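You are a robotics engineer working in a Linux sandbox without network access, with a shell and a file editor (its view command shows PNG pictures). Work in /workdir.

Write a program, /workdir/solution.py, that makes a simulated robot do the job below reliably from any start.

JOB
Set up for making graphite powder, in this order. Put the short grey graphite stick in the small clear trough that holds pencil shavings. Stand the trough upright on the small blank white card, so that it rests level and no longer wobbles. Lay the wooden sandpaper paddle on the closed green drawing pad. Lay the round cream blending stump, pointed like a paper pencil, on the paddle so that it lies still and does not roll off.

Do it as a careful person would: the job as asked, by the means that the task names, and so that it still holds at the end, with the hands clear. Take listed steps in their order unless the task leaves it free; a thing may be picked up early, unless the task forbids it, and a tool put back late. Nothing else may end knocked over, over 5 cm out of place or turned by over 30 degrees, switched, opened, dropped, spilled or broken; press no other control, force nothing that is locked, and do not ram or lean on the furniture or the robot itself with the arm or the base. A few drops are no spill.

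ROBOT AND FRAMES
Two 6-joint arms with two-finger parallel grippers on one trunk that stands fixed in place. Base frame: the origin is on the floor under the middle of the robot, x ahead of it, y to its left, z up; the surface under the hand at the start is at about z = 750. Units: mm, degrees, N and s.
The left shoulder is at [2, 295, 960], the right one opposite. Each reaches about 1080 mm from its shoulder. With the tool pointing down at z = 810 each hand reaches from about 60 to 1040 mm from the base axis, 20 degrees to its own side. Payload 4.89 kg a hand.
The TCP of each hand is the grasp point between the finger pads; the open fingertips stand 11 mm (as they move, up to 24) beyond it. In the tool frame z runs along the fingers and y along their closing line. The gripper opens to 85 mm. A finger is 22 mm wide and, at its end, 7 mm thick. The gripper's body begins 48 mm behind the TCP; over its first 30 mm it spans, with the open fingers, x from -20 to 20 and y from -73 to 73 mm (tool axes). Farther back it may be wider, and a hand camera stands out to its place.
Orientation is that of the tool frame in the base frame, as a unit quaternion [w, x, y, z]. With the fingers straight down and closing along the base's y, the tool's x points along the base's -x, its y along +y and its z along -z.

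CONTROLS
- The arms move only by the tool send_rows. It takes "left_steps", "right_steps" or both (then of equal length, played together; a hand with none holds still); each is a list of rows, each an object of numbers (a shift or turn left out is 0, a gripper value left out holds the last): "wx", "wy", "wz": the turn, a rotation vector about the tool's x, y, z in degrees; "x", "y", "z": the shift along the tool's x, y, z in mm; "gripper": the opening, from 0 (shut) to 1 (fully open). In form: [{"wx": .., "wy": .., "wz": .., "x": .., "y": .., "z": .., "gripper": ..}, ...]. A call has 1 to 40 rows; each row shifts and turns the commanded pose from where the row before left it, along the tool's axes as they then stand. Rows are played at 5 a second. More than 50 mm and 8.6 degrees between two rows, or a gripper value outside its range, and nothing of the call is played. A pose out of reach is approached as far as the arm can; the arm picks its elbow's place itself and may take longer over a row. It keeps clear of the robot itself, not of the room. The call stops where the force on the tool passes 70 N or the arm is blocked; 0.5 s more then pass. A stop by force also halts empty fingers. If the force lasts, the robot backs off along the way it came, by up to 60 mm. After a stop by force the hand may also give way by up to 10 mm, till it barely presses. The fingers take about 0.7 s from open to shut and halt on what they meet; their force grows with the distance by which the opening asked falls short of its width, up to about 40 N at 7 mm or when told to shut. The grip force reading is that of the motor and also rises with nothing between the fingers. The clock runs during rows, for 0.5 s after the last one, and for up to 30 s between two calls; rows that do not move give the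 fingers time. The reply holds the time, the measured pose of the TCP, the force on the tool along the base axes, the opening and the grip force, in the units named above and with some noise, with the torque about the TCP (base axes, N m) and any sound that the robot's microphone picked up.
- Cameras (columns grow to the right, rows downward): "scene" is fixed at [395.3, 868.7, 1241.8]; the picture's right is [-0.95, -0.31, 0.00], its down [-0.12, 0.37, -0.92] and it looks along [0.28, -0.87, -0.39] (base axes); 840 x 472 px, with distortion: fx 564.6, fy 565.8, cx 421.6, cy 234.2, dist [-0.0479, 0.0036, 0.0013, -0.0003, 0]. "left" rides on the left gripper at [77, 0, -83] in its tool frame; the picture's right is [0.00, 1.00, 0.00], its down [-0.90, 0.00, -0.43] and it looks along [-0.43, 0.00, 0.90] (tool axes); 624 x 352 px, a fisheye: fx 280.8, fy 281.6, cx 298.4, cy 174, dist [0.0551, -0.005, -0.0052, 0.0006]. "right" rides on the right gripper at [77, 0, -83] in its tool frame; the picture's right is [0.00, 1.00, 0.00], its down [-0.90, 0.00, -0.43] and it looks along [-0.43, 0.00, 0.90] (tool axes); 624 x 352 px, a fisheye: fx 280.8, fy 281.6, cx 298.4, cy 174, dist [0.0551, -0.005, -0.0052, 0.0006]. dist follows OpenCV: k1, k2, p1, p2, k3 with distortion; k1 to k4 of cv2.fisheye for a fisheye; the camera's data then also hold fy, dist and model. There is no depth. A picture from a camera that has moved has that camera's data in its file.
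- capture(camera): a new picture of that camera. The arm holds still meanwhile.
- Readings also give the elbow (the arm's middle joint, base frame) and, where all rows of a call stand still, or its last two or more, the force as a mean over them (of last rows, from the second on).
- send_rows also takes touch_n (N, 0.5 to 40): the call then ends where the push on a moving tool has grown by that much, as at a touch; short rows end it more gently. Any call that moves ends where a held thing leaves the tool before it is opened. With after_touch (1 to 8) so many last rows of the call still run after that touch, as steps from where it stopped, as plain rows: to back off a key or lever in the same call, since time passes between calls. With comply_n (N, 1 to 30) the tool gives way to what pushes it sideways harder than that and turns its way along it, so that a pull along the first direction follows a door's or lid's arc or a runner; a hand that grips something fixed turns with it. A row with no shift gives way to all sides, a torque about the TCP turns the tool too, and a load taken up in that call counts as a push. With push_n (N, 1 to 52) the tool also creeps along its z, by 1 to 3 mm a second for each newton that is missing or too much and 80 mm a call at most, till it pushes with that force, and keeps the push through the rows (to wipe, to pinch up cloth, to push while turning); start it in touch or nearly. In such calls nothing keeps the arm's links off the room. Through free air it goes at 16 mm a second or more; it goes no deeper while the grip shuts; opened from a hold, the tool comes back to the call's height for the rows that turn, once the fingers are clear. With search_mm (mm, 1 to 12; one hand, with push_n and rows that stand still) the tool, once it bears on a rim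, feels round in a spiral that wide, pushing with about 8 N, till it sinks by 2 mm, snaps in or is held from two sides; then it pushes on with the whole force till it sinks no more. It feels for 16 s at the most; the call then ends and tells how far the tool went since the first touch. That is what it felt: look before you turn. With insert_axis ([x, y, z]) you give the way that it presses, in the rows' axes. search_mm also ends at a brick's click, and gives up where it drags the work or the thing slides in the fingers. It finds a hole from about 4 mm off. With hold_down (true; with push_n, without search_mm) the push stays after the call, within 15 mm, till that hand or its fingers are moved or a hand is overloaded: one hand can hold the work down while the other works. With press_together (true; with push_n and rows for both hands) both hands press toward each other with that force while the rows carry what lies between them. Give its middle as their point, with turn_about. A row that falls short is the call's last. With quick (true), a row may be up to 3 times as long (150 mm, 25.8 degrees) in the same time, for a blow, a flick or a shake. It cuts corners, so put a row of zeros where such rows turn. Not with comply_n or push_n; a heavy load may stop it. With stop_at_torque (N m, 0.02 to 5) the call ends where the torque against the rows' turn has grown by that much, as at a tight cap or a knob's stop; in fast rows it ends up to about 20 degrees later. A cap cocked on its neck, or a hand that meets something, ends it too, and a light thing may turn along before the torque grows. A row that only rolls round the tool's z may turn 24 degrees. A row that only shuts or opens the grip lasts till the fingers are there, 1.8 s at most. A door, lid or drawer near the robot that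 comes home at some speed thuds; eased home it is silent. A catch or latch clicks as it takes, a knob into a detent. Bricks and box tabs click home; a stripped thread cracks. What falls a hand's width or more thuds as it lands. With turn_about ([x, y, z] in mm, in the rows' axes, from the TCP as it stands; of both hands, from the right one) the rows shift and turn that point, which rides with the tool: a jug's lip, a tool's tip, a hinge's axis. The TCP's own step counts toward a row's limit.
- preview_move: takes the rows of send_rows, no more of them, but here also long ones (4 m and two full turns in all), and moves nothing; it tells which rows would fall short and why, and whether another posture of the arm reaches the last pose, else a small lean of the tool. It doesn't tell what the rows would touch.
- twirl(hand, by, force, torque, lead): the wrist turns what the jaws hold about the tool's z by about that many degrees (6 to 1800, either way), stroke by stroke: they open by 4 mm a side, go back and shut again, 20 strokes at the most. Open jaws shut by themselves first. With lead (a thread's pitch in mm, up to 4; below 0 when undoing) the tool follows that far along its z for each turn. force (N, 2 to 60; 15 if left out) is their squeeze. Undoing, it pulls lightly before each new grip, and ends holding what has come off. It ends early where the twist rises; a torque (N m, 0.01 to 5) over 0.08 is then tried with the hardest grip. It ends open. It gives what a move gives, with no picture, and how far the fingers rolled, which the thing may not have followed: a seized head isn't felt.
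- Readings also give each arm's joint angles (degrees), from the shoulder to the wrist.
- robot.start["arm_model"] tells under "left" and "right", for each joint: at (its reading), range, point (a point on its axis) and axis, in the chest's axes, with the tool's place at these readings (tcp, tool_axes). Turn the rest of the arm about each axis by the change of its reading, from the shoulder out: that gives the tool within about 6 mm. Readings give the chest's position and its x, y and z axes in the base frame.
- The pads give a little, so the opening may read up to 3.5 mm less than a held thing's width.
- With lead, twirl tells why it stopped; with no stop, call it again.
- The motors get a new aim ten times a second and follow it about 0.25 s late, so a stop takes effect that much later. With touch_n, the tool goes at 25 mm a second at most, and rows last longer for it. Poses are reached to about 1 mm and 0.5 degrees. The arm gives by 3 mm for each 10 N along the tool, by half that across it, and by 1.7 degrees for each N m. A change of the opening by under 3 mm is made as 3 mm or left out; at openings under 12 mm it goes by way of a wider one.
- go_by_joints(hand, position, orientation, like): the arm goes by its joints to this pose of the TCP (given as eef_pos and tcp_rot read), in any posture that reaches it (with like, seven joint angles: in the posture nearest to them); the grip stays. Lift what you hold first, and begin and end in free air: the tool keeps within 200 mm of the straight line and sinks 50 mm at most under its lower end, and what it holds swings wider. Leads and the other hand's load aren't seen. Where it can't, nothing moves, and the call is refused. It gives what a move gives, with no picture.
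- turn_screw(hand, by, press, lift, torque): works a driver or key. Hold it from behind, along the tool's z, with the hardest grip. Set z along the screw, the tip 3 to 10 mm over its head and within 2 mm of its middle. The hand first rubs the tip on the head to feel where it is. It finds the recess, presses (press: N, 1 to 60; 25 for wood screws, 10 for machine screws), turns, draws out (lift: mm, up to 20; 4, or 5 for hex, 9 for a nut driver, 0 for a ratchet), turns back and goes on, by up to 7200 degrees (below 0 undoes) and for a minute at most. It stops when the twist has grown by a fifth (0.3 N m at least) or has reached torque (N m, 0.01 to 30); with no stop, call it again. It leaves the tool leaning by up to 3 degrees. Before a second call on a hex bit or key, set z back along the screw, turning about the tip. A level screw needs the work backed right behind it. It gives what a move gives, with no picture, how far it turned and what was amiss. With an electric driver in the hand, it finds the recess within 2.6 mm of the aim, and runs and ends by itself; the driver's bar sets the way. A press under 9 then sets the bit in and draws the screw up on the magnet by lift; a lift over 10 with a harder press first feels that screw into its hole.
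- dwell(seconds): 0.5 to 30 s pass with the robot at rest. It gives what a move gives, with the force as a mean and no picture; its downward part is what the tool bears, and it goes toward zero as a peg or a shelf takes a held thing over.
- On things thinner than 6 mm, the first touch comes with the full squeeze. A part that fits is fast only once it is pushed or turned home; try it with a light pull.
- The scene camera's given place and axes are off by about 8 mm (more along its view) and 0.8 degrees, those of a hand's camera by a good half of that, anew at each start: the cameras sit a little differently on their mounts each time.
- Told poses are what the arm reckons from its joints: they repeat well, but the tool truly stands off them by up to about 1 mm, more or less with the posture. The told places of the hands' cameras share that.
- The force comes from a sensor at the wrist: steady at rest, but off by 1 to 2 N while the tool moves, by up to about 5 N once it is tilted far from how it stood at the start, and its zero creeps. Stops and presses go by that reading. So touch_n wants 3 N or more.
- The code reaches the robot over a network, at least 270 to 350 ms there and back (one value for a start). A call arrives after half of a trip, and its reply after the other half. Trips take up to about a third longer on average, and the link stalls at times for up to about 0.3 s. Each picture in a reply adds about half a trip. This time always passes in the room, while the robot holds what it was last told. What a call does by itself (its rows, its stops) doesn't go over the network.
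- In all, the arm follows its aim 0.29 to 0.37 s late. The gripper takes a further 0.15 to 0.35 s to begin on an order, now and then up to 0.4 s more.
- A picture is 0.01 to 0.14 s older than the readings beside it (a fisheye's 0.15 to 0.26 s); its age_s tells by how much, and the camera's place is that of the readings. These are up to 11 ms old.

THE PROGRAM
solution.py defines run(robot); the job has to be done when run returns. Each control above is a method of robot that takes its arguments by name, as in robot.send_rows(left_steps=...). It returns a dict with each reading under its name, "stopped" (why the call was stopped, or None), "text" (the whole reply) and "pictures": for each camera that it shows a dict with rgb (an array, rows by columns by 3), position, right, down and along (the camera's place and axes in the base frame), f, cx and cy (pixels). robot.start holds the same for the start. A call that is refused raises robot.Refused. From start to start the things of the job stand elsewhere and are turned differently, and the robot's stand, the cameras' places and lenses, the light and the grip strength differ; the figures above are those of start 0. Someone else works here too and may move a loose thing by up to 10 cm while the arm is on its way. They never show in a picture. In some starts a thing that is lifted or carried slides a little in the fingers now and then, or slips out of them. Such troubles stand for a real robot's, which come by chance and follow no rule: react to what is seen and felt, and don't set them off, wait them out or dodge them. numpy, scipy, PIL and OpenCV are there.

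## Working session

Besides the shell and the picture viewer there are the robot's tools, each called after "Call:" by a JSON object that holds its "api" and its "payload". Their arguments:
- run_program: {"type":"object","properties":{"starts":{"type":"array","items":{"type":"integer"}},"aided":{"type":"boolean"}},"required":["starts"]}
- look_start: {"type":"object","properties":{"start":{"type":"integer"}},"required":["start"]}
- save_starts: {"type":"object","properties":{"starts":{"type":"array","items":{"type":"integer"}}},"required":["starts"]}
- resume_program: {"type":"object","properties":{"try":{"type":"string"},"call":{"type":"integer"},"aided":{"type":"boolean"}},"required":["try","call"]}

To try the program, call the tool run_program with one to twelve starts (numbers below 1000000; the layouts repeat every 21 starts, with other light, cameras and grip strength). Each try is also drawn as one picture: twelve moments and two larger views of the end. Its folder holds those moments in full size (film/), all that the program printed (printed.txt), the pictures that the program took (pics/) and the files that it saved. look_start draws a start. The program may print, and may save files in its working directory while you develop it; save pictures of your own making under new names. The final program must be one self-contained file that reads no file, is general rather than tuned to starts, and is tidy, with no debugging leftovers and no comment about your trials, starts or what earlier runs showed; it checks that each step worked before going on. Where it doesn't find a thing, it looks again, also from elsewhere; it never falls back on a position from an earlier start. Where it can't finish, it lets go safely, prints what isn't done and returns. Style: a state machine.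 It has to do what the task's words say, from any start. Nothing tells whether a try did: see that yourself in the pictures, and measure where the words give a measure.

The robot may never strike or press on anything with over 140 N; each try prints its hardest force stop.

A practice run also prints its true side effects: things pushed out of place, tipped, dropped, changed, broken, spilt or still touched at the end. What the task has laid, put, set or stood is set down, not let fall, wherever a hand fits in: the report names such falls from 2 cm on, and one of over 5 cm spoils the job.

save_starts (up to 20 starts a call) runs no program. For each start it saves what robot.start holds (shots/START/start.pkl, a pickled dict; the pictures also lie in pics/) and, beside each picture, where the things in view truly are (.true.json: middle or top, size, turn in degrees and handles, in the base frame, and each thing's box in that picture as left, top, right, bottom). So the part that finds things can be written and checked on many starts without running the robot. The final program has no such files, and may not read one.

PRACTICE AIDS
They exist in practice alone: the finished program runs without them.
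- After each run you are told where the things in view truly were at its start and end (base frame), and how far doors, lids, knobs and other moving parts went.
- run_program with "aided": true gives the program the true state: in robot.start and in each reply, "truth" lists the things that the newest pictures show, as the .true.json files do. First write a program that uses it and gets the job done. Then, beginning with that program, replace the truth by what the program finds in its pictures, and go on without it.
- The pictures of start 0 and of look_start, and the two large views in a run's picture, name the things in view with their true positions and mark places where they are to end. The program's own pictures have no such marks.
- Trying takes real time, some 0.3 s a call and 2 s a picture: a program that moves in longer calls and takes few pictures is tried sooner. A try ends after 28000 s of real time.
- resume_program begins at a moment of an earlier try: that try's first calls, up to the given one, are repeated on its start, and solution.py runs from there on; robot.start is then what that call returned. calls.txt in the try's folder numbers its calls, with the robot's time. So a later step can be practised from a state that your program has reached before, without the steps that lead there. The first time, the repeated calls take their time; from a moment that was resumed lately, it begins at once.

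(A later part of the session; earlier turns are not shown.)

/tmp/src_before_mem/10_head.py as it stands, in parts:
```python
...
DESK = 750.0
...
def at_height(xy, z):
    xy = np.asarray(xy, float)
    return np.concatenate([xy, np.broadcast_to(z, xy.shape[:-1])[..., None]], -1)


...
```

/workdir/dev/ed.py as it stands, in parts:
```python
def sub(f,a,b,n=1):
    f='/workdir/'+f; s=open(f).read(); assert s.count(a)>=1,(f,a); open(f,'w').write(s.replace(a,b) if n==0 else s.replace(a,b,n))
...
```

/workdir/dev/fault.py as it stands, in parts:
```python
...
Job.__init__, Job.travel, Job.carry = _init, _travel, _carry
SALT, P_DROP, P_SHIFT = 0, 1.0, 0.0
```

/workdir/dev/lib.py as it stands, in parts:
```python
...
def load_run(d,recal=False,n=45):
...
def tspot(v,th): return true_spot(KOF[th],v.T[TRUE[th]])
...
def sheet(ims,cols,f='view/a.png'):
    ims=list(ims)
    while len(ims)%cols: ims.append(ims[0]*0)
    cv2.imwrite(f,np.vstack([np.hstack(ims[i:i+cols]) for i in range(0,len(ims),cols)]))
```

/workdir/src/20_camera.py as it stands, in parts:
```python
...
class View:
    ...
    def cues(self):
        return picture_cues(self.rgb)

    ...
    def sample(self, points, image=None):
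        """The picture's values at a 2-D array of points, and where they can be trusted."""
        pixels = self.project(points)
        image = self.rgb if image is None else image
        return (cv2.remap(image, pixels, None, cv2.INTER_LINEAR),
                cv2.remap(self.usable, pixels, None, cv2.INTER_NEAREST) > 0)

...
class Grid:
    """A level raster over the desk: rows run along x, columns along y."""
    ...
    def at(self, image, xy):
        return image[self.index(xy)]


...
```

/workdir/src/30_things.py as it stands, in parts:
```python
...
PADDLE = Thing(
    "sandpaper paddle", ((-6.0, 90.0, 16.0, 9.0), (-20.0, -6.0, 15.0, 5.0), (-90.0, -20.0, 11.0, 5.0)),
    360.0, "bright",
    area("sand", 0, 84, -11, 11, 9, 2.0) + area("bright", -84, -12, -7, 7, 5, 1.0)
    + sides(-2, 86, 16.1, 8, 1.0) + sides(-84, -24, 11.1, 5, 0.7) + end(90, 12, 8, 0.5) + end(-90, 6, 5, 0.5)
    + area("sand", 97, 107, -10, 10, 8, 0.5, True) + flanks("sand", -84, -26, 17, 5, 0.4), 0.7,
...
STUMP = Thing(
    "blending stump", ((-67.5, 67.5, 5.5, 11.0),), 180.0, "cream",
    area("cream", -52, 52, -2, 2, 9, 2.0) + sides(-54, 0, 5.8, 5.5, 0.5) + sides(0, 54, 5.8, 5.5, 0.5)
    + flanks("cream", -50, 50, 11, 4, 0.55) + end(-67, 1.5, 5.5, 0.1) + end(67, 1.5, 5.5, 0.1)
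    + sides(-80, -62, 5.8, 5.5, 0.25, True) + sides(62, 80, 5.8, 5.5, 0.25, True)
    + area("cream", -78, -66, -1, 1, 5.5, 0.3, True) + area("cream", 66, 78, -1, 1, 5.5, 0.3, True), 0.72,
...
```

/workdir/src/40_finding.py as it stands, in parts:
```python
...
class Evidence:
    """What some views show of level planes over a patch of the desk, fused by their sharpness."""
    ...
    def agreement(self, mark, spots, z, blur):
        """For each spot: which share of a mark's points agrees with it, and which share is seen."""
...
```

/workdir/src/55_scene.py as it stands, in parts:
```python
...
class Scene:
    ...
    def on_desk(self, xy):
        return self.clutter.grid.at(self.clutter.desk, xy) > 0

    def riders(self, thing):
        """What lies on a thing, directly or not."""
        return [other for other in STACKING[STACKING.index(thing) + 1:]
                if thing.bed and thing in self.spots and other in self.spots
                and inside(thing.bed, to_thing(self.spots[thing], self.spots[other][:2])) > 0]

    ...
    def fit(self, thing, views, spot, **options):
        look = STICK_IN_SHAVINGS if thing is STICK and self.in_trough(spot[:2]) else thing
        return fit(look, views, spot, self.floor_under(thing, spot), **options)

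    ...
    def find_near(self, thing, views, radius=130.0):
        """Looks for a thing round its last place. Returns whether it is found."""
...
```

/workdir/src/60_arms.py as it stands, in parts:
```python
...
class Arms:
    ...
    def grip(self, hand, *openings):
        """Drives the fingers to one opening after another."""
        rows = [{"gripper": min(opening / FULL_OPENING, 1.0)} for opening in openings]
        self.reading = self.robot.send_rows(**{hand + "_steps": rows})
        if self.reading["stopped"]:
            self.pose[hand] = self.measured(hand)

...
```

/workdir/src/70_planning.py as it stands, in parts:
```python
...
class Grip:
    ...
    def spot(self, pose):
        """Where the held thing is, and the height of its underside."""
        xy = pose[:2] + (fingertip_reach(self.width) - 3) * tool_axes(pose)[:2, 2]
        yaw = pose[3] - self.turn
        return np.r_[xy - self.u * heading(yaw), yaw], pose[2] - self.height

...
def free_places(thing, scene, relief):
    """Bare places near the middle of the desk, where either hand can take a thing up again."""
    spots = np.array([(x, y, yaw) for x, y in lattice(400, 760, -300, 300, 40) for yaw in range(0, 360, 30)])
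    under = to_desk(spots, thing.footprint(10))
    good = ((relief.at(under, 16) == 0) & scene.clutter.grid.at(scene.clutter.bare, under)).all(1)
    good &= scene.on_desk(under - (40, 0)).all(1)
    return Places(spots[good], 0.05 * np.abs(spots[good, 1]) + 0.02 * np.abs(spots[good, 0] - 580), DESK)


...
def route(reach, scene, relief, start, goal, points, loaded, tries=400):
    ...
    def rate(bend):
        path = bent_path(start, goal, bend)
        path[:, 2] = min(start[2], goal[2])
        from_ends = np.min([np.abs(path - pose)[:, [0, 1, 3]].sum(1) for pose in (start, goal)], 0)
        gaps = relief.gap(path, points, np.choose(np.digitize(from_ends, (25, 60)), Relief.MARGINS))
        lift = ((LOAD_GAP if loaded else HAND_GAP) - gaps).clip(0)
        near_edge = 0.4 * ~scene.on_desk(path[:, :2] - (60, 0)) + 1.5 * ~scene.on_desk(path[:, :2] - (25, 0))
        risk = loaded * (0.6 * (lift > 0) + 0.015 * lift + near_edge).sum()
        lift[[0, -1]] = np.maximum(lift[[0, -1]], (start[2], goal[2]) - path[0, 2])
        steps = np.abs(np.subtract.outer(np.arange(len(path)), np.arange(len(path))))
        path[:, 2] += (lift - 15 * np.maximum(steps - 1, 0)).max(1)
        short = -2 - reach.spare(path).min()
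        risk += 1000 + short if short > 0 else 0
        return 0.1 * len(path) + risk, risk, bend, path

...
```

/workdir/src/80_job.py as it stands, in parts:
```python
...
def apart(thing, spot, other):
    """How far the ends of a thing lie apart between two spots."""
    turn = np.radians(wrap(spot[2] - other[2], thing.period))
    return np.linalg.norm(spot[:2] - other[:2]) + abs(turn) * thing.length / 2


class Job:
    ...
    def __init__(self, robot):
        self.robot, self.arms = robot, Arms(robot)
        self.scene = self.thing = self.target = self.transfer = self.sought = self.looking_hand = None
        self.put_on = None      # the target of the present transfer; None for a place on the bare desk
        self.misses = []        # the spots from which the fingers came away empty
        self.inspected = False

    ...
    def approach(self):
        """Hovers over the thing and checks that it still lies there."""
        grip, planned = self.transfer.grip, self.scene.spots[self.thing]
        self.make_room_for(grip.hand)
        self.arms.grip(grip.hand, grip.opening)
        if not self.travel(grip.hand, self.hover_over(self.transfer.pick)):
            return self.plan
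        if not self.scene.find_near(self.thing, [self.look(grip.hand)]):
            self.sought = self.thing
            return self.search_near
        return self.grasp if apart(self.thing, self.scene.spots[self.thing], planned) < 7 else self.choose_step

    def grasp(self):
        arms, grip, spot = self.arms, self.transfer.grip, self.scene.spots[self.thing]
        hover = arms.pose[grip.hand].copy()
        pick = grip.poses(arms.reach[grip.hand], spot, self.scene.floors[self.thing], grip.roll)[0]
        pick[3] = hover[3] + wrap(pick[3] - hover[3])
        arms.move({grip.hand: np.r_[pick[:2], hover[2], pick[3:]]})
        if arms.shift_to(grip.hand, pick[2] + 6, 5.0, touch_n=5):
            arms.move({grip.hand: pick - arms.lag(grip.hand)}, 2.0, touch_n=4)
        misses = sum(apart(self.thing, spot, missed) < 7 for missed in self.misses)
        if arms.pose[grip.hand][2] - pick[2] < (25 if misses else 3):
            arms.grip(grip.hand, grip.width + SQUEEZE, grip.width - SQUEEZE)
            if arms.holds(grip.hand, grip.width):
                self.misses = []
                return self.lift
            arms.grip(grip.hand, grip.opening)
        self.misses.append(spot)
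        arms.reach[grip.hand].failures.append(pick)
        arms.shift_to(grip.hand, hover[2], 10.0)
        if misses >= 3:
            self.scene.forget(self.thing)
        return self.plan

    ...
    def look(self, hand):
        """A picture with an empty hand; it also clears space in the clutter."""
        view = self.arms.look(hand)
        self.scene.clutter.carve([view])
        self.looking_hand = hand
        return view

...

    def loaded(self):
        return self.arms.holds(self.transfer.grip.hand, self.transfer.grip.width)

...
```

```bash
cd /workdir && N=200 python dev/odd.py runs/033_start66 runs/033_start67 runs/033_start68 | grep -vE "^ grip" | awk '/^(review|watch)/{skip=1} /^(==|plan|approach|grasp|lift|aim|carry|recover|search|verify|inspect|draw|set_down|put_back)/{skip=0} !skip' | cut -c1-115
```

```text
== runs/033_start66
plan graphite stick t 32.4 pic 16
inspect graphite stick t 32.4 pic 16
 see graphite stick 4 s0.88 m0.18 v1.00 [ 697. -519.3 16. ] err [-0.1 -0.2 0. ]
lift graphite stick t 105.2 pic 21
verify graphite stick t 123.5 pic 21
aim graphite stick t 141.7 pic 22
 FAULT drop graphite stick [ 601.3 -156.5 795.5 25.3 -0. 0. ]
recover graphite stick t 145.5 pic 22
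search_near graphite stick t 152.0 pic 22
 see graphite stick 1 s0.86 m0.16 v1.00 [ 627.4 -112.2 26. ] err [ 0.3 -0.4 -1. ]
aim shavings trough t 211.9 pic 27
 FAULT drop shavings trough [ 580.6 -130.9 805.8 7.3 0.1 -0.2]
recover shavings trough t 217.1 pic 27
search_near shavings trough t 223.5 pic 27
 see shavings trough 1 s0.77 m0.25 v0.92 [ 573.8 -165.2 4.1] err [-0.2 0.1 0.1]
carry sandpaper paddle t 290.7 pic 33
 FAULT drop sandpaper paddle [564.8 189.5 803. 43.1 -0.1 0.1]
recover sandpaper paddle t 294.9 pic 33
search_near sandpaper paddle t 301.3 pic 33
 see sandpaper paddle 1 NONE 
 see sandpaper paddle 2 s0.80 m0.10 v1.00 [576.8 161.6 43.2] err [-0.4 -0.2 -0.8]
aim blending stump t 346.1 pic 36
 FAULT drop blending stump [698.7 135.7 810.1 46.2 0.5 0. ]
recover blending stump t 351.4 pic 36
search_near blending stump t 357.6 pic 36
 see blending stump 1 NONE 
 see blending stump 2 NONE 
 see blending stump 3 s0.78 m0.06 v1.00 [737. 170.7 52.6] err [ 1.3 2.1 -1.4]
approach blending stump t 377.9 pic 39
 see blending stump 1 NONE 
search_near blending stump t 388.9 pic 40
 see blending stump 1 s0.72 m-0.00 v1.00 [736. 171.6 54.3] err [1.2 0.8 0.3]
approach blending stump t 395.6 pic 41
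 see blending stump 1 NONE 
search_near blending stump t 403.9 pic 42
 see blending stump 1 s0.82 m0.10 v1.00 [735.4 172. 54.7] err [1.2 0.1 0.7]
approach blending stump t 410.4 pic 43
 see blending stump 1 NONE 
search_near blending stump t 418.5 pic 44
 see blending stump 1 NONE 
 see blending stump 2 NONE 
 see blending stump 3 s0.72 m-0.00 v1.00 [735.2 171.7 54.7] err [1.5 0.1 0.7]
approach blending stump t 439.7 pic 47
 see blending stump 1 NONE 
search_near blending stump t 450.6 pic 48
 see blending stump 1 NONE 
 see blending stump 2 s0.72 m-0.00 v1.00 [735.2 171.7 54.7] err [1.5 0.1 0.7]
== runs/033_start67
carry graphite stick t 89.5 pic 18
 FAULT drop graphite stick [265.8 -18. 825.6 177.9 0.1 -0.3]
recover graphite stick t 94.6 pic 18
search_near graphite stick t 100.6 pic 18
 see graphite stick 1 s0.86 m0.16 v1.00 [267.2 22.9 166.3] err [-0.8 -0.3 0.3]
aim shavings trough t 182.8 pic 23
 FAULT drop shavings trough [ 264.7 -36.8 802.8 -183.3 0.2 -0.1]
recover shavings trough t 186.0 pic 23
search_near shavings trough t 193.1 pic 23
 see shavings trough 1 s0.66 m0.13 v0.89 [ 262.1 -36.6 -175.7] err [0.9 0.9 0.3]
grasp sandpaper paddle t 281.4 pic 28
approach sandpaper paddle t 295.8 pic 28
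 see sandpaper paddle 1 NONE 
search_near sandpaper paddle t 307.1 pic 29
 see sandpaper paddle 1 s0.82 m0.12 v1.00 [ 830.8 -214.4 77.9] err [-0.7 1.1 -1.1]
plan sandpaper paddle t 316.0 pic 30
inspect sandpaper paddle t 316.0 pic 30
 see sandpaper paddle 4 s0.89 m0.19 v1.00 [ 830.8 -214.4 78.6] err [-0.7 1.1 -0.4]
plan sandpaper paddle t 348.3 pic 34
draw_out sandpaper paddle t 348.3 pic 34
 move right SHORT [ 834.1 -199.8 782.4 -11.4 24. 0. ] top 782.4 err [-0.1 0.5 2.8 0.4 0.7 -0.5] the force on the to
search_near sandpaper paddle t 376.2 pic 34
 see sandpaper paddle 1 s0.88 m0.18 v0.99 [ 767.7 -201.9 78.3] err [-1.1 1.1 -0.7]
aim sandpaper paddle t 403.6 pic 36
 FAULT drop sandpaper paddle [ 347.6 -101.9 812.6 -52.5 -0.1 -0.1]
recover sandpaper paddle t 411.6 pic 36
search_near sandpaper paddle t 417.9 pic 36
 see sandpaper paddle 1 s0.87 m0.17 v1.00 [ 369. -160.5 117.5] err [ 0. 1.2 -0.5]
aim blending stump t 508.8 pic 41
 FAULT drop blending stump [755.8 309.2 795.8 88.5 0. -0.3]
recover blending stump t 513.2 pic 41
search_near blending stump t 520.0 pic 41
 see blending stump 1 s0.75 m0.04 v0.93 [803.6 290.4 89.3] err [-1.6 -0.7 0.3]
== runs/033_start68
aim graphite stick t 78.1 pic 17
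 FAULT drop graphite stick [ 608.8 -322.5 794.2 45.5 -0. -0.1]
recover graphite stick t 81.1 pic 17
search_near graphite stick t 88.0 pic 17
 see graphite stick 1 s0.80 m0.10 v1.00 [ 609.2 -322.5 45.5] err [-1.2 0.6 -0.5]
aim shavings trough t 164.5 pic 22
 FAULT drop shavings trough [ 474.2 -157.7 802.6 63.8 -0.2 -0. ]
recover shavings trough t 167.9 pic 22
search_near shavings trough t 174.6 pic 22
 see shavings trough 1 NONE 
 see shavings trough 2 s0.71 m0.20 v0.91 [ 461.4 -173.4 56.3] err [1.6 0.1 0.3]
approach sandpaper paddle t 225.8 pic 27
 see sandpaper paddle 1 s0.75 m0.09 v0.85 [ 588. -450.9 280.4] err [-1. 0.3 -0.6]
carry sandpaper paddle t 270.0 pic 30
 FAULT drop sandpaper paddle [567.9 172. 802.6 -0.5 0.3 -0.1]
recover sandpaper paddle t 274.0 pic 30
search_near sandpaper paddle t 281.2 pic 30
 see sandpaper paddle 1 s0.85 m0.15 v1.00 [566. 127.7 6.3] err [ 0.7 -3.3 1.3]
approach sandpaper paddle t 299.2 pic 31
 see sandpaper paddle 1 s0.79 m0.16 v0.78 [566.2 132.1 4.6] err [ 1.3 0.9 -0.4]
```

```bash
cd /workdir && export OMP_NUM_THREADS=1 && python - <<'E'
import sys; sys.path.insert(0,'dev')
from lib import *
views,m=load_run('runs/033_start66',False,60)
ims=[];ims2=[];ims3=[]
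for i in (36,38,39,40,42,43,50):
    v=views[i]; t=tspot(v,STUMP)
    s=fit(STUMP,[v],t,DESK); 
    g=Grid(t[0]-100,t[0]+100,t[1]-100,t[1]+100,1.0); ev=Evidence([v],g)
    print(i,v.tag,v.pose,'%.2f %.2f'%(s.score,s.margin),[ (mk.cue[0]+'-'*mk.absent,round(float((lambda a:a[0][0]/(a[1][0]+1e-6))(ev.agreement(mk,s.spot[None],DESK+mk.height,1.0))),2)) for mk in STUMP.marks])
    p=at_height(g.xy,DESK+6)[::1,::1]
    ims.append(cv2.resize(v.sample(p)[0][...,::-1].clip(0,255).astype(np.uint8),(180,180)))
    ims3.append(cv2.resize(((v.sample(p)[0][...,::-1]-195)*4.2).clip(0,255).astype(np.uint8),(180,180)))
    ims2.append(cv2.resize(np.dstack([v.sample(p,v.cues['cream'])[0]]*3),(180,180)))
sheet(ims+ims3+ims2,7)
E
```

```text
36 search_near [708.9  132.7  859.8  -23.77  -0.51  -0.34] 0.58 -0.14 [('c', 0.5), ('e', 0.06), ('e', 0.45), ('e', 0.45), ('e', 0.31), ('c-', 0.93), ('c-', 0.91), ('e', 0.0), ('e', 0.22), ('e-', 1.0), ('e-', 1.0), ('e-', 0.85), ('e-', 0.83), ('c-', 1.0), ('c-', 0.98)]
38 search_near [ 697.3   126.9   860.3  -104.22    0.2    -0.3 ] 0.83 0.16 [('c', 0.97), ('e', 0.83), ('e', 0.57), ('e', 0.65), ('e', 0.55), ('c-', 0.86), ('c-', 1.0), ('e', 0.0), ('e', 0.41), ('e-', 0.73), ('e-', 0.45), ('e-', 1.0), ('e-', 0.95), ('c-', 0.69), ('c-', 0.98)]
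39 approach [737.5  171.3  845.4   52.46  -0.62   0.05] 0.61 -0.11 [('c', 0.69), ('e', 0.11), ('e', 0.49), ('e', 0.25), ('e', 0.22), ('c-', 0.87), ('c-', 0.97), ('e', 0.0), ('e', 0.12), ('e-', 0.0), ('e-', 1.0), ('e-', 0.9), ('e-', 0.78), ('c-', 0.0), ('c-', 0.99)]
40 search_near [747.   167.8  859.6  -20.51  -0.21  -0.15] 0.72 -0.00 [('c', 0.8), ('e', 0.62), ('e', 0.1), ('e', 0.67), ('e', 0.34), ('c-', 0.8), ('c-', 1.0), ('e', 0.0), ('e', 0.4), ('e-', 0.91), ('e-', 0.94), ('e-', 1.0), ('e-', 0.99), ('c-', 1.0), ('c-', 0.96)]
42 search_near [746.3  168.1  859.9  -20.15   0.02  -0.11] 0.83 0.11 [('c', 0.99), ('e', 0.58), ('e', 0.42), ('e', 0.68), ('e', 0.52), ('c-', 0.82), ('c-', 0.98), ('e', 0.0), ('e', 0.36), ('e-', 0.94), ('e-', 0.94), ('e-', 1.0), ('e-', 0.98), ('c-', 1.0), ('c-', 0.98)]
43 approach [735.7  172.6  845.8   54.62  -0.31   0.16] 0.55 -0.17 [('c', 0.37), ('e', 0.6), ('e', 0.01), ('e', 0.65), ('e', 0.37), ('c-', 0.66), ('c-', 1.0), ('e', 0.0), ('e', 0.06), ('e-', 0.85), ('e-', 0.99), ('e-', 1.0), ('e-', 0.93), ('c-', 0.94), ('c-', 1.0)]
50 approach [735.5  172.   845.7   54.26  -0.51   0.01] 0.80 0.08 [('c', 1.0), ('e', 0.61), ('e', 0.36), ('e', 0.66), ('e', 0.5), ('c-', 0.7), ('c-', 0.81), ('e', 0.0), ('e', 0.44), ('e-', 0.92), ('e-', 0.94), ('e-', 1.0), ('e-', 0.94), ('c-', 0.97), ('c-', 0.98)]
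```

View /workdir/view/a.png

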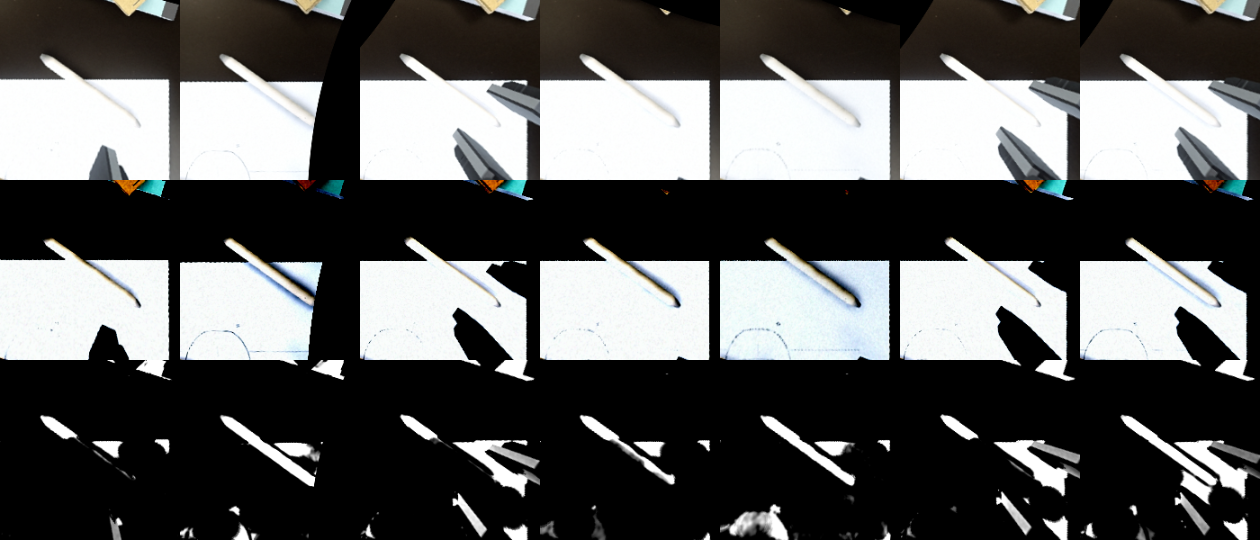

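```bash
cd /workdir && python - <<'E'
import sys; sys.path.insert(0,'dev')
from ed import *
sub('src/70_planning.py','''        near_edge = 0.4 * ~scene.on_desk(path[:, :2] - (60, 0)) + 1.5 * ~scene.on_desk(path[:, :2] - (25, 0))
        risk = loaded * (0.6 * (lift > 0) + 0.015 * lift + near_edge).sum()
''','''        risk = loaded * (0.6 * (lift > 0) + 0.015 * lift + 0.15 * ~scene.on_bare_desk(path[:, :2])
                         + 0.4 * ~scene.on_desk(path[:, :2] - (60, 0))
                         + 1.5 * ~scene.on_desk(path[:, :2] - (25, 0))).sum()
''')
sub('src/70_planning.py','scene.clutter.grid.at(scene.clutter.bare, under)','scene.on_bare_desk(under)')
sub('src/55_scene.py','''    def riders(self''','''    def on_bare_desk(self, xy):
        return self.clutter.grid.at(self.clutter.bare, xy)

    def riders(self''')
sub('src/80_job.py','''        self.misses = []        # the spots from which the fingers came away empty
''','''        self.unseen = []        # the spots at which the hovering hand didn't see the thing
        self.misses = []        # the spots from which the fingers came away empty
''')
sub('src/80_job.py','''        """Hovers over the thing and checks that it still lies there."""''','''        """Hovers over the thing and checks that it still lies there, unless a search has just confirmed that."""''')
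sub('src/80_job.py','''        if not self.scene.find_near(self.thing, [self.look(grip.hand)]):
            self.sought = self.thing
''','''        if not (self.scene.find_near(self.thing, [self.look(grip.hand)]) or self.count(self.unseen) % 2):
            self.unseen.append(planned)
            self.sought = self.thing
''')
sub('src/80_job.py','''        misses = sum(apart(self.thing, spot, missed) < 7 for missed in self.misses)
''','''        misses = self.count(self.misses)
''')
sub('src/80_job.py','''                self.misses = []
''','''                self.unseen, self.misses = [], []
''')
sub('src/80_job.py','''    def loaded(self):''','''    def count(self, spots):
        """How many of these spots are the thing's present one."""
        return sum(apart(self.thing, self.scene.spots[self.thing], spot) < 7 for spot in spots)

    def loaded(self):''')
# a failed grasp makes the next hover picture count again
sub('src/80_job.py','self.count(self.unseen) % 2):','self.count(self.unseen)):')
sub('src/80_job.py','''        self.misses.append(spot)
''','''        self.unseen, self.misses = [], self.misses + [spot]
''')
sub('dev/fault.py','SALT, P_DROP, P_SHIFT = 0, 1.0, 0.0','SALT, P_DROP, P_SHIFT = 0, 0.0, 1.0')
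E
./build.sh fault
```

```text
(no output)
```

Call:
{"api": "run_program", "payload": {"starts": [71,72,73,74,75,76], "aided": true}}

```text
start 71: the program ran to its end; ended at 886 s after 336 calls; force stops 0; side effects: none; picture: runs/034_start71/film.png
truly, at the start (base frame, mm): graphite stick middle [669.0, -123.0, 753.0], turned -177.0 degrees; shavings tray middle [489.0, -226.0, 769.0], turned -179.0 degrees; small mount board middle [541.0, -74.0, 751.0], turned -95.0 degrees; sandpaper lead pointer middle [737.0, -275.0, 754.0], turned -180.0 degrees; drawing pad middle [510.0, 203.0, 755.0], turned 103.0 degrees; blending stump middle [789.0, 461.0, 755.0], turned -168.0 degrees; eraser button middle [804.0, -147.0, 769.0], slid to -0.0 (shut 0.0, open 2.0); battery eraser middle [784.0, -144.0, 759.0], turned -6.0 degrees; shading study middle [830.0, -395.0, 751.0], turned -2.0 degrees; block eraser middle [750.0, -75.0, 756.0], turned 10.0 degrees; sharpener crank middle [625.0, -627.0, 830.0], turned to 90.0 degrees (shut 0.0, open 360.0); drawing pencil middle [798.0, 54.0, 753.0], turned -1.0 degrees; drawing pencil middle [803.0, 46.0, 753.0], turned -1.0 degrees; drawing pencil middle [807.0, 170.0, 754.0], turned 71.0 degrees; drawing pencil middle [805.0, 38.0, 753.0], turned -1.0 degrees; right desk drawer middle [600.0, -170.0, 654.0], slid to 0.0 (shut 0.0, open 330.0)
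truly, at the end (base frame, mm): graphite stick middle [540.0, -80.0, 760.0], turned 173.0 degrees; shavings tray middle [542.0, -69.0, 771.0], turned 175.0 degrees; small mount board middle [541.0, -74.0, 751.0], turned -95.0 degrees; sandpaper lead pointer middle [564.0, 133.0, 764.0], turned 163.0 degrees; drawing pad middle [510.0, 203.0, 755.0], turned 103.0 degrees; blending stump middle [789.0, 461.0, 755.0], turned -168.0 degrees; drawing pencil middle [798.0, 54.0, 753.0], turned -1.0 degrees; drawing pencil middle [807.0, 170.0, 754.0], turned 71.0 degrees; drawing pencil middle [803.0, 46.0, 753.0], turned -1.0 degrees; drawing pencil middle [805.0, 38.0, 753.0], turned -1.0 degrees; sketch sheet middle [825.0, 208.0, 750.0], its own corners [[676.0, 312.0, 750.0], [677.0, 102.0, 750.0], [974.0, 103.0, 750.0], [973.0, 313.0, 750.0]], 100% lying open; block eraser middle [750.0, -75.0, 756.0], turned 10.0 degrees; paper slip middle [872.0, 95.0, 750.0], its own corners [[900.0, 101.0, 750.0], [843.0, 100.0, 750.0], [843.0, 90.0, 750.0], [900.0, 90.0, 750.0]], 100% lying open; sharpener crank middle [625.0, -627.0, 830.0], turned to 90.0 degrees (shut 0.0, open 360.0); yellow artificial flower bunch middle [894.0, 70.0, 782.0], turned -90.0 degrees; blue artificial flower bunch middle [897.0, 58.0, 784.0], turned -90.0 degrees
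truly, parts that move: eraser button slides from 0 (shut) to 2 (open) mm: -0 at the start, -0 to -0 on the way, -0 at the end; sharpener crank turns from 0 (shut) to 360 (open) degrees: 90 at the start, 90 to 90 on the way, 90 at the end; right desk drawer slides from 0 (shut) to 330 (open) mm: 0 at the start, 0 to 0 on the way, 0 at the end; lamp arm turns from 0 (shut) to -70 (open) degrees: -0 at the start, -0 to -0 on the way, -0 at the end; lamp switch turns from -9 (shut) to 9 (open) degrees: 9 at the start, 9 to 9 on the way, 9 at the end; left desk drawer slides from 0 (shut) to 330 (open) mm: 0 at the start, 0 to 0 on the way, 0 at the end; lamp head turns from 0 (shut) to 45 (open) degrees: -0 at the start, -0 to -0 on the way, -0 at the end; spray button slides from 0 (shut) to 6 (open) mm: -0 at the start, -0 to -0 on the way, -0 at the end
FAULT shift shavings trough [ 6. 21.]
FAULT shift white card [39. 26.]
FAULT shift drawing pad [  0. -61.]
Stopped: too many attempts to plan.
Not done: the sandpaper paddle is not seen on the drawing pad.
Not done: the blending stump is not seen on the sandpaper paddle.
states 103 {'choose_step': 19, 'plan': 18, 'approach': 5, 'grasp': 5, 'lift': 5, 'aim': 5, 'carry': 6, 'set_down': 6, 'put_back': 1, 'verify': 5, 'search_near': 14, 'inspect': 13} pics 96

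start 72: the program ran to its end; ended at 428 s after 181 calls; force stops 0; side effects: none; picture: runs/034_start72/film.png
truly, at the start (base frame, mm): graphite stick middle [524.0, -320.0, 753.0], turned 13.0 degrees; shavings tray middle [643.0, -430.0, 769.0], turned -132.0 degrees; small mount board middle [507.0, -95.0, 751.0], turned 126.0 degrees; sandpaper lead pointer middle [671.0, -228.0, 754.0], turned -8.0 degrees; drawing pad middle [554.0, 168.0, 755.0], turned 31.0 degrees; blending stump middle [1004.0, 385.0, 755.0], turned 174.0 degrees; sharpener crank middle [675.0, -626.0, 830.0], turned to 90.0 degrees (shut 0.0, open 360.0)
truly, at the end (base frame, mm): graphite stick middle [513.0, -98.0, 760.0], turned 20.0 degrees; shavings tray middle [504.0, -90.0, 771.0], turned -129.0 degrees; small mount board middle [507.0, -95.0, 751.0], turned 126.0 degrees; sandpaper lead pointer middle [549.0, 174.0, 764.0], turned -29.0 degrees; drawing pad middle [554.0, 168.0, 755.0], turned 31.0 degrees; blending stump middle [544.0, 168.0, 774.0], turned 150.0 degrees; sharpener crank middle [675.0, -626.0, 830.0], turned to 90.0 degrees (shut 0.0, open 360.0)
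truly, parts that move: sharpener crank turns from 0 (shut) to 360 (open) degrees: 90 at the start, 90 to 90 on the way, 90 at the end; lamp switch turns from -9 (shut) to 9 (open) degrees: 9 at the start, 9 to 9 on the way, 9 at the end; left desk drawer slides from 0 (shut) to 330 (open) mm: 0 at the start, 0 to 0 on the way, 0 at the end; right desk drawer slides from 0 (shut) to 330 (open) mm: 0 at the start, 0 to 0 on the way, 0 at the end; eraser button slides from 0 (shut) to 2 (open) mm: -0 at the start, -0 to -0 on the way, -0 at the end; eraser nib turns from 0 (shut) to 360 (open) degrees: -0 at the start, -0 to -0 on the way, -0 at the end; spray button slides from 0 (shut) to 6 (open) mm: -0 at the start, -0 to -0 on the way, -0 at the end
FAULT shift shavings trough [18. 71.]
FAULT shift white card [-24.  46.]
FAULT shift drawing pad [-46.  40.]
FAULT shift sandpaper paddle [-27.   7.]
Done: stick in the trough, trough on the card, paddle on the pad, stump on the paddle.
states 68 {'choose_step': 8, 'plan': 7, 'approach': 7, 'grasp': 7, 'lift': 7, 'aim': 7, 'carry': 7, 'set_down': 7, 'verify': 7} pics 41

start 73: the program ran to its end; ended at 398 s after 165 calls; force stops 0; side effects: none; picture: runs/034_start73/film.png
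truly, at the start (base frame, mm): graphite stick middle [559.0, -276.0, 753.0], turned -58.0 degrees; shavings tray middle [454.0, -110.0, 769.0], turned 50.0 degrees; small mount board middle [601.0, -148.0, 751.0], turned 62.0 degrees; sandpaper lead pointer middle [908.0, -291.0, 754.0], turned 2.0 degrees; drawing pad middle [524.0, 141.0, 755.0], turned 173.0 degrees; blending stump middle [632.0, 357.0, 755.0], turned -9.0 degrees; sharpener crank middle [625.0, -626.0, 830.0], turned to 90.0 degrees (shut 0.0, open 360.0); shading study middle [830.0, -395.0, 751.0], turned -2.0 degrees; drawing pencil middle [807.0, 170.0, 754.0], turned 71.0 degrees; sketch sheet middle [825.0, 208.0, 750.0], its own corners [[676.0, 313.0, 750.0], [677.0, 103.0, 750.0], [974.0, 103.0, 750.0], [973.0, 313.0, 750.0]], 100% lying open; drawing pencil middle [798.0, 54.0, 753.0], turned -1.0 degrees; drawing pencil middle [803.0, 46.0, 753.0], turned -1.0 degrees; drawing pencil middle [805.0, 39.0, 753.0], turned -1.0 degrees; yellow artificial flower bunch middle [894.0, 70.0, 782.0], turned -90.0 degrees; blue artificial flower bunch middle [897.0, 58.0, 784.0], turned -90.0 degrees; paper slip middle [872.0, 95.0, 750.0], its own corners [[900.0, 101.0, 750.0], [843.0, 100.0, 750.0], [843.0, 90.0, 750.0], [900.0, 90.0, 750.0]], 100% lying open
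truly, at the end (base frame, mm): graphite stick middle [601.0, -144.0, 760.0], turned -163.0 degrees; shavings tray middle [600.0, -153.0, 771.0], turned -13.0 degrees; small mount board middle [601.0, -148.0, 751.0], turned 62.0 degrees; sandpaper lead pointer middle [507.0, 168.0, 764.0], turned -67.0 degrees; drawing pad middle [524.0, 141.0, 755.0], turned 173.0 degrees; blending stump middle [540.0, 118.0, 774.0], turned -67.0 degrees; sharpener crank middle [625.0, -626.0, 830.0], turned to 90.0 degrees (shut 0.0, open 360.0)
truly, parts that move: sharpener crank turns from 0 (shut) to 360 (open) degrees: 90 at the start, 90 to 90 on the way, 90 at the end; lamp arm turns from 0 (shut) to -70 (open) degrees: -0 at the start, -0 to -0 on the way, -0 at the end; lamp switch turns from -9 (shut) to 9 (open) degrees: 9 at the start, 9 to 9 on the way, 9 at the end; lamp head turns from 0 (shut) to 45 (open) degrees: -0 at the start, -0 to -0 on the way, -0 at the end; spray button slides from 0 (shut) to 6 (open) mm: -0 at the start, -0 to -0 on the way, -0 at the end; eraser button slides from 0 (shut) to 2 (open) mm: -0 at the start, -0 to -0 on the way, -0 at the end; eraser nib turns from 0 (shut) to 360 (open) degrees: -0 at the start, -0 to -0 on the way, -0 at the end
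FAULT shift shavings trough [ 70. -23.]
FAULT shift white card [-10. -50.]
FAULT shift drawing pad [-18.  22.]
FAULT shift sandpaper paddle [ 22. -21.]
Done: stick in the trough, trough on the card, paddle on the pad, stump on the paddle.
states 63 {'choose_step': 7, 'plan': 6, 'approach': 6, 'grasp': 6, 'lift': 6, 'aim': 6, 'carry': 7, 'set_down': 7, 'put_back': 1, 'verify': 6, 'search_near': 1} pics 38

start 74: the program ran to its end; ended at 464 s after 197 calls; force stops 0; side effects: none; picture: runs/034_start74/film.png
truly, at the start (base frame, mm): graphite stick middle [435.0, -359.0, 753.0], turned 2.0 degrees; shavings tray middle [673.0, -361.0, 769.0], turned 159.0 degrees; small mount board middle [447.0, -26.0, 751.0], turned 3.0 degrees; sandpaper lead pointer middle [830.0, -263.0, 754.0], turned 4.0 degrees; drawing pad middle [565.0, 364.0, 755.0], turned 96.0 degrees; blending stump middle [872.0, 344.0, 755.0], turned 29.0 degrees; sharpener crank middle [625.0, -677.0, 830.0], turned to 90.0 degrees (shut 0.0, open 360.0); shading study middle [830.0, -445.0, 751.0], turned -2.0 degrees; drawing pencil middle [807.0, 120.0, 754.0], turned 71.0 degrees; sketch sheet middle [825.0, 158.0, 750.0], its own corners [[676.0, 262.0, 750.0], [677.0, 52.0, 750.0], [974.0, 53.0, 750.0], [973.0, 263.0, 750.0]], 100% lying open; drawing pencil middle [798.0, 4.0, 753.0], turned -1.0 degrees; drawing pencil middle [803.0, -4.0, 753.0], turned -1.0 degrees; battery eraser middle [783.0, -194.0, 759.0], turned -6.0 degrees; drawing pencil middle [805.0, -12.0, 753.0], turned -1.0 degrees; eraser button middle [804.0, -197.0, 769.0], slid to -0.0 (shut 0.0, open 2.0); yellow artificial flower bunch middle [894.0, 20.0, 782.0], turned -90.0 degrees
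truly, at the end (base frame, mm): graphite stick middle [444.0, -28.0, 760.0], turned -67.0 degrees; shavings tray middle [454.0, -22.0, 771.0], turned 109.0 degrees; small mount board middle [447.0, -26.0, 751.0], turned 3.0 degrees; sandpaper lead pointer middle [577.0, 370.0, 764.0], turned 6.0 degrees; drawing pad middle [565.0, 364.0, 755.0], turned 96.0 degrees; blending stump middle [611.0, 374.0, 774.0], turned 6.0 degrees; sharpener crank middle [625.0, -677.0, 830.0], turned to 90.0 degrees (shut 0.0, open 360.0)
truly, parts that move: sharpener crank turns from 0 (shut) to 360 (open) degrees: 90 at the start, 90 to 90 on the way, 90 at the end; eraser button slides from 0 (shut) to 2 (open) mm: -0 at the start, -0 to -0 on the way, -0 at the end; lamp arm turns from 0 (shut) to -70 (open) degrees: -0 at the start, -0 to -0 on the way, -0 at the end; lamp switch turns from -9 (shut) to 9 (open) degrees: 9 at the start, 9 to 9 on the way, 9 at the end; lamp head turns from 0 (shut) to 45 (open) degrees: -0 at the start, -0 to -0 on the way, -0 at the end; eraser nib turns from 0 (shut) to 360 (open) degrees: -0 at the start, -0 to -0 on the way, -0 at the end; spray button slides from 0 (shut) to 6 (open) mm: -0 at the start, -0 to -0 on the way, -0 at the end; right desk drawer slides from 0 (shut) to 330 (open) mm: 0 at the start, 0 to 0 on the way, 0 at the end
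FAULT shift shavings trough [-70.  -5.]
FAULT shift white card [-11. -42.]
FAULT shift drawing pad [-15.  26.]
FAULT shift sandpaper paddle [-14. -23.]
Done: stick in the trough, trough on the card, paddle on the pad, stump on the paddle.
states 71 {'choose_step': 8, 'plan': 8, 'approach': 7, 'grasp': 7, 'lift': 7, 'aim': 8, 'carry': 7, 'set_down': 7, 'verify': 7, 'inspect': 1} pics 46

start 75: the program ran to its end; ended at 515 s after 209 calls; force stops 0; side effects: none; picture: runs/034_start75/film.png
truly, at the start (base frame, mm): graphite stick middle [558.0, -305.0, 753.0], turned 81.0 degrees; shavings tray middle [653.0, -242.0, 769.0], turned 178.0 degrees; small mount board middle [527.0, -149.0, 751.0], turned -113.0 degrees; sandpaper lead pointer middle [722.0, -59.0, 754.0], turned -92.0 degrees; drawing pad middle [550.0, 243.0, 755.0], turned -159.0 degrees; blending stump middle [966.0, 585.0, 755.0], turned 11.0 degrees; right desk drawer middle [650.0, -170.0, 654.0], slid to 0.0 (shut 0.0, open 330.0); battery eraser middle [834.0, -144.0, 759.0], turned -6.0 degrees; block eraser middle [800.0, -75.0, 756.0], turned 10.0 degrees; sharpener crank middle [675.0, -627.0, 830.0], turned to 90.0 degrees (shut 0.0, open 360.0)
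truly, at the end (base frame, mm): graphite stick middle [526.0, -155.0, 760.0], turned 23.0 degrees; shavings tray middle [527.0, -144.0, 771.0], turned 171.0 degrees; small mount board middle [527.0, -149.0, 751.0], turned -113.0 degrees; sandpaper lead pointer middle [547.0, 249.0, 764.0], turned -99.0 degrees; drawing pad middle [550.0, 243.0, 755.0], turned -159.0 degrees; blending stump middle [542.0, 219.0, 774.0], turned 80.0 degrees; sharpener crank middle [675.0, -627.0, 830.0], turned to 90.0 degrees (shut 0.0, open 360.0)
truly, parts that move: right desk drawer slides from 0 (shut) to 330 (open) mm: 0 at the start, 0 to 0 on the way, 0 at the end; sharpener crank turns from 0 (shut) to 360 (open) degrees: 90 at the start, 90 to 90 on the way, 90 at the end; lamp switch turns from -9 (shut) to 9 (open) degrees: 9 at the start, 9 to 9 on the way, 9 at the end; lamp arm turns from 0 (shut) to -70 (open) degrees: -0 at the start, -0 to -0 on the way, -0 at the end; left desk drawer slides from 0 (shut) to 330 (open) mm: 0 at the start, 0 to 0 on the way, 0 at the end; eraser button slides from 0 (shut) to 2 (open) mm: -0 at the start, -0 to -0 on the way, -0 at the end; eraser nib turns from 0 (shut) to 360 (open) degrees: -0 at the start, -0 to -0 on the way, -0 at the end; spray button slides from 0 (shut) to 6 (open) mm: -0 at the start, -0 to -0 on the way, -0 at the end
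FAULT shift shavings trough [-39. -25.]
FAULT shift white card [ 22. -67.]
FAULT shift drawing pad [ 31. -49.]
FAULT shift sandpaper paddle [29.  3.]
Done: stick in the trough, trough on the card, paddle on the pad, stump on the paddle.
states 85 {'choose_step': 9, 'plan': 8, 'approach': 8, 'grasp': 8, 'lift': 8, 'aim': 8, 'carry': 10, 'set_down': 10, 'put_back': 2, 'verify': 8, 'search_near': 2} pics 44

start 76: the program ran to its end; ended at 527 s after 199 calls; force stops 0; side effects: none; picture: runs/034_start76/film.png
truly, at the start (base frame, mm): graphite stick middle [475.0, -467.0, 753.0], turned 32.0 degrees; shavings tray middle [512.0, -129.0, 769.0], turned -170.0 degrees; small mount board middle [655.0, -14.0, 751.0], turned 166.0 degrees; sandpaper lead pointer middle [646.0, -270.0, 754.0], turned -132.0 degrees; drawing pad middle [545.0, 329.0, 755.0], turned 145.0 degrees; blending stump middle [855.0, 404.0, 755.0], turned 111.0 degrees; right desk drawer middle [650.0, -170.0, 654.0], slid to 0.0 (shut 0.0, open 330.0); sharpener crank middle [675.0, -627.0, 830.0], turned to 90.0 degrees (shut 0.0, open 360.0); battery eraser middle [834.0, -144.0, 759.0], turned -6.0 degrees; block eraser middle [800.0, -75.0, 756.0], turned 10.0 degrees; eraser button middle [854.0, -147.0, 769.0], slid to -0.0 (shut 0.0, open 2.0)
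truly, at the end (base frame, mm): graphite stick middle [659.0, -17.0, 760.0], turned 76.0 degrees; shavings tray middle [651.0, -12.0, 771.0], turned -120.0 degrees; small mount board middle [655.0, -14.0, 751.0], turned 166.0 degrees; sandpaper lead pointer middle [535.0, 360.0, 764.0], turned -95.0 degrees; drawing pad middle [545.0, 329.0, 755.0], turned 145.0 degrees; blending stump middle [531.0, 333.0, 774.0], turned 84.0 degrees; sharpener crank middle [675.0, -627.0, 830.0], turned to 90.0 degrees (shut 0.0, open 360.0)
truly, parts that move: right desk drawer slides from 0 (shut) to 330 (open) mm: 0 at the start, 0 to 0 on the way, 0 at the end; sharpener crank turns from 0 (shut) to 360 (open) degrees: 90 at the start, 90 to 90 on the way, 90 at the end; eraser button slides from 0 (shut) to 2 (open) mm: -0 at the start, -0 to -0 on the way, -0 at the end; left desk drawer slides from 0 (shut) to 330 (open) mm: 0 at the start, 0 to 0 on the way, 0 at the end; lamp switch turns from -9 (shut) to 9 (open) degrees: 9 at the start, 9 to 9 on the way, 9 at the end; lamp arm turns from 0 (shut) to -70 (open) degrees: -0 at the start, -0 to -0 on the way, -0 at the end; eraser nib turns from 0 (shut) to 360 (open) degrees: -0 at the start, -0 to -0 on the way, -0 at the end; spray button slides from 0 (shut) to 6 (open) mm: -0 at the start, -0 to -0 on the way, -0 at the end
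FAULT shift shavings trough [57.  0.]
FAULT shift white card [ 3. 28.]
FAULT shift drawing pad [-16.  28.]
FAULT shift sandpaper paddle [ 21. -34.]
Done: stick in the trough, trough on the card, paddle on the pad, stump on the paddle.
states 74 {'choose_step': 8, 'plan': 8, 'approach': 7, 'grasp': 7, 'lift': 7, 'aim': 7, 'carry': 8, 'set_down': 8, 'put_back': 1, 'verify': 7, 'search_near': 1, 'inspect': 1} pics 45
```

```bash
cd /workdir && grep -n "FAULT shift drawing" runs/034_start71/out.txt; awk '/FAULT shift drawing/{p=1} p' runs/034_start71/out.txt | grep -vE "^    (move \w+ ok|grip \w+ 85)" | cut -c1-140 | head -40; export OMP_NUM_THREADS=1; python - <<'E'
import sys; sys.path.insert(0,'dev')
from lib import *
views,m=load_run('runs/034_start71',False,40)
ims=[]
k=[i for i,v in enumerate(views) if v.tag=='verify'][-1]
for i in range(k,k+4):
    v=views[i]; t=tspot(v,PADDLE); g=Grid(t[0]-150,t[0]+150,t[1]-150,t[1]+150,1.0); ev=Evidence([v],g)
    s=fit(PADDLE,[v],t,DESK+10)
    print(i,v.tag,t,v.T[TRUE[PADDLE]]['tilt'],'%.2f %.2f'%(s.score,s.margin),[ (mk.cue[0]+'-'*mk.absent,round(float((lambda a:a[0][0]/(a[1][0]+1e-6))(ev.agreement(mk,s.spot[None],DESK+10+mk.height,1.0))),2)) for mk in PADDLE.marks])
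    ims.append(v.rgb[...,::-1].clip(0,255).astype(np.uint8))
sheet(ims,2)
E
```

```text
125:    FAULT shift drawing pad [  0.2 -61.3]
    FAULT shift drawing pad [  0.2 -61.3]
set_down sandpaper paddle t 310.7 pic 30
    move right SHORT [503.7 147.4 780.2 -16.2   0.    0. ] top 780.2 err [ 0.6 -0.2  6.7  0.   0.2  0. ] stopped in row 9 (right hand): the 
    grip right 40.0 dt 1.8 at [504.3 147.2 787. ] -> 40.9 0.0 err [0.  0.  0.1 0.  0.  0. ] F [0.9, 0.7, 0.1] 
verify sandpaper paddle t 322.4 pic 30
    see drawing pad 1 s0.71 m0.16 v0.64 [511.9 203.1 193.6] err [-1.8  0.3  0.6]
    see sandpaper paddle 1 s0.74 m0.04 v1.00 [570.6 132.1 162.7] err [-6.5 -1.  -0.3]
choose_step sandpaper paddle t 326.1 pic 31
plan sandpaper paddle t 326.1 pic 31
    plan left u -36 open 49 cost 26.2 31.8 [609.7 117.6 779.3 -17.3 -16.    6. ] [557.7 192.7 789.3 -16.4 -16.    0. ] 
inspect sandpaper paddle t 326.1 pic 31
    see sandpaper paddle 4 NONE  
search_near sandpaper paddle t 374.6 pic 35
    see sandpaper paddle 1 s0.70 m0.01 v0.96 [ 572.1  129.8 -197.3] err [-8.7  0.7 -0.3]
choose_step sandpaper paddle t 383.6 pic 36
plan sandpaper paddle t 383.6 pic 36
    plan left u -36 open 49 cost 26.2 31.7 [611.3 115.3 779.3 -17.3 -16.    6. ] [557.7 192.7 789.3 -16.4 -16.    0. ] 
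inspect sandpaper paddle t 383.6 pic 36
    see sandpaper paddle 4 NONE  
search_near sandpaper paddle t 416.0 pic 40
    see sandpaper paddle 1 s0.70 m0.01 v0.96 [ 573.5  129.4 -197.3] err [-10.1   0.7  -0.3]
choose_step sandpaper paddle t 425.0 pic 41
plan sandpaper paddle t 425.0 pic 41
    plan left u -36 open 49 cost 26.2 31.7 [612.6 114.9 779.3 -17.3 -16.    6. ] [557.7 192.7 789.3 -16.4 -16.    0. ] 
inspect sandpaper paddle t 425.0 pic 41
    see sandpaper paddle 4 NONE  
search_near sandpaper paddle t 456.9 pic 45
    see sandpaper paddle 1 s0.70 m0.01 v0.95 [ 574.   129.5 -197.3] err [-10.5   0.4  -0.3]
choose_step sandpaper paddle t 466.1 pic 46
plan sandpaper paddle t 466.1 pic 46
    plan left u -36 open 49 cost 26.2 31.7 [613.1 115.  779.3 -17.3 -16.    6. ] [557.7 192.7 789.3 -16.4 -16.    0. ] 
inspect sandpaper paddle t 466.1 pic 46
    see sandpaper paddle 4 NONE  
search_near sandpaper paddle t 498.8 pic 50
    see sandpaper paddle 1 s0.71 m0.01 v0.95 [ 574.3  129.4 -197.3] err [-10.9   0.4  -0.3]
choose_step sandpaper paddle t 507.9 pic 51
plan sandpaper paddle t 507.9 pic 51
    plan left u -36 open 49 cost 26.2 31.7 [613.5 114.9 779.3 -17.3 -16.    6. ] [557.7 192.7 789.3 -16.4 -16.    0. ] 
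inspect sandpaper paddle t 507.9 pic 51
    see sandpaper paddle 4 NONE  
30 verify [564. 133. 163.] 0 0.82 0.14 [('s', 0.98), ('b', 1.0), ('e', 0.71), ('e', 0.69), ('e', 0.75), ('e', 0.76), ('e', 0.66), ('e', 0.0), ('s-', 1.0), ('s-', 0.71), ('s-', 0.69)]
31 inspect [564. 133. 163.] 0 0.83 0.16 [('s', 0.98), ('b', 1.0), ('e', 0.76), ('e', 0.67), ('e', 0.73), ('e', 0.74), ('e', 0.54), ('e', 0.73), ('s-', 0.94), ('s-', 0.99), ('s-', 1.0)]
32 inspect [564. 133. 163.] 0 0.86 0.16 [('s', 0.99), ('b', 1.0), ('e', 0.75), ('e', 0.64), ('e', 0.73), ('e', 0.76), ('e', 0.64), ('e', 0.72), ('s-', 1.0), ('s-', 0.99), ('s-', 1.0)]
33 inspect [564. 133. 163.] 0 0.83 0.13 [('s', 0.99), ('b', 1.0), ('e', 0.7), ('e', 0.68), ('e', 0.69), ('e', 0.67), ('e', 0.39), ('e', 0.68), ('s-', 1.0), ('s-', 1.0), ('s-', 1.0)]
```

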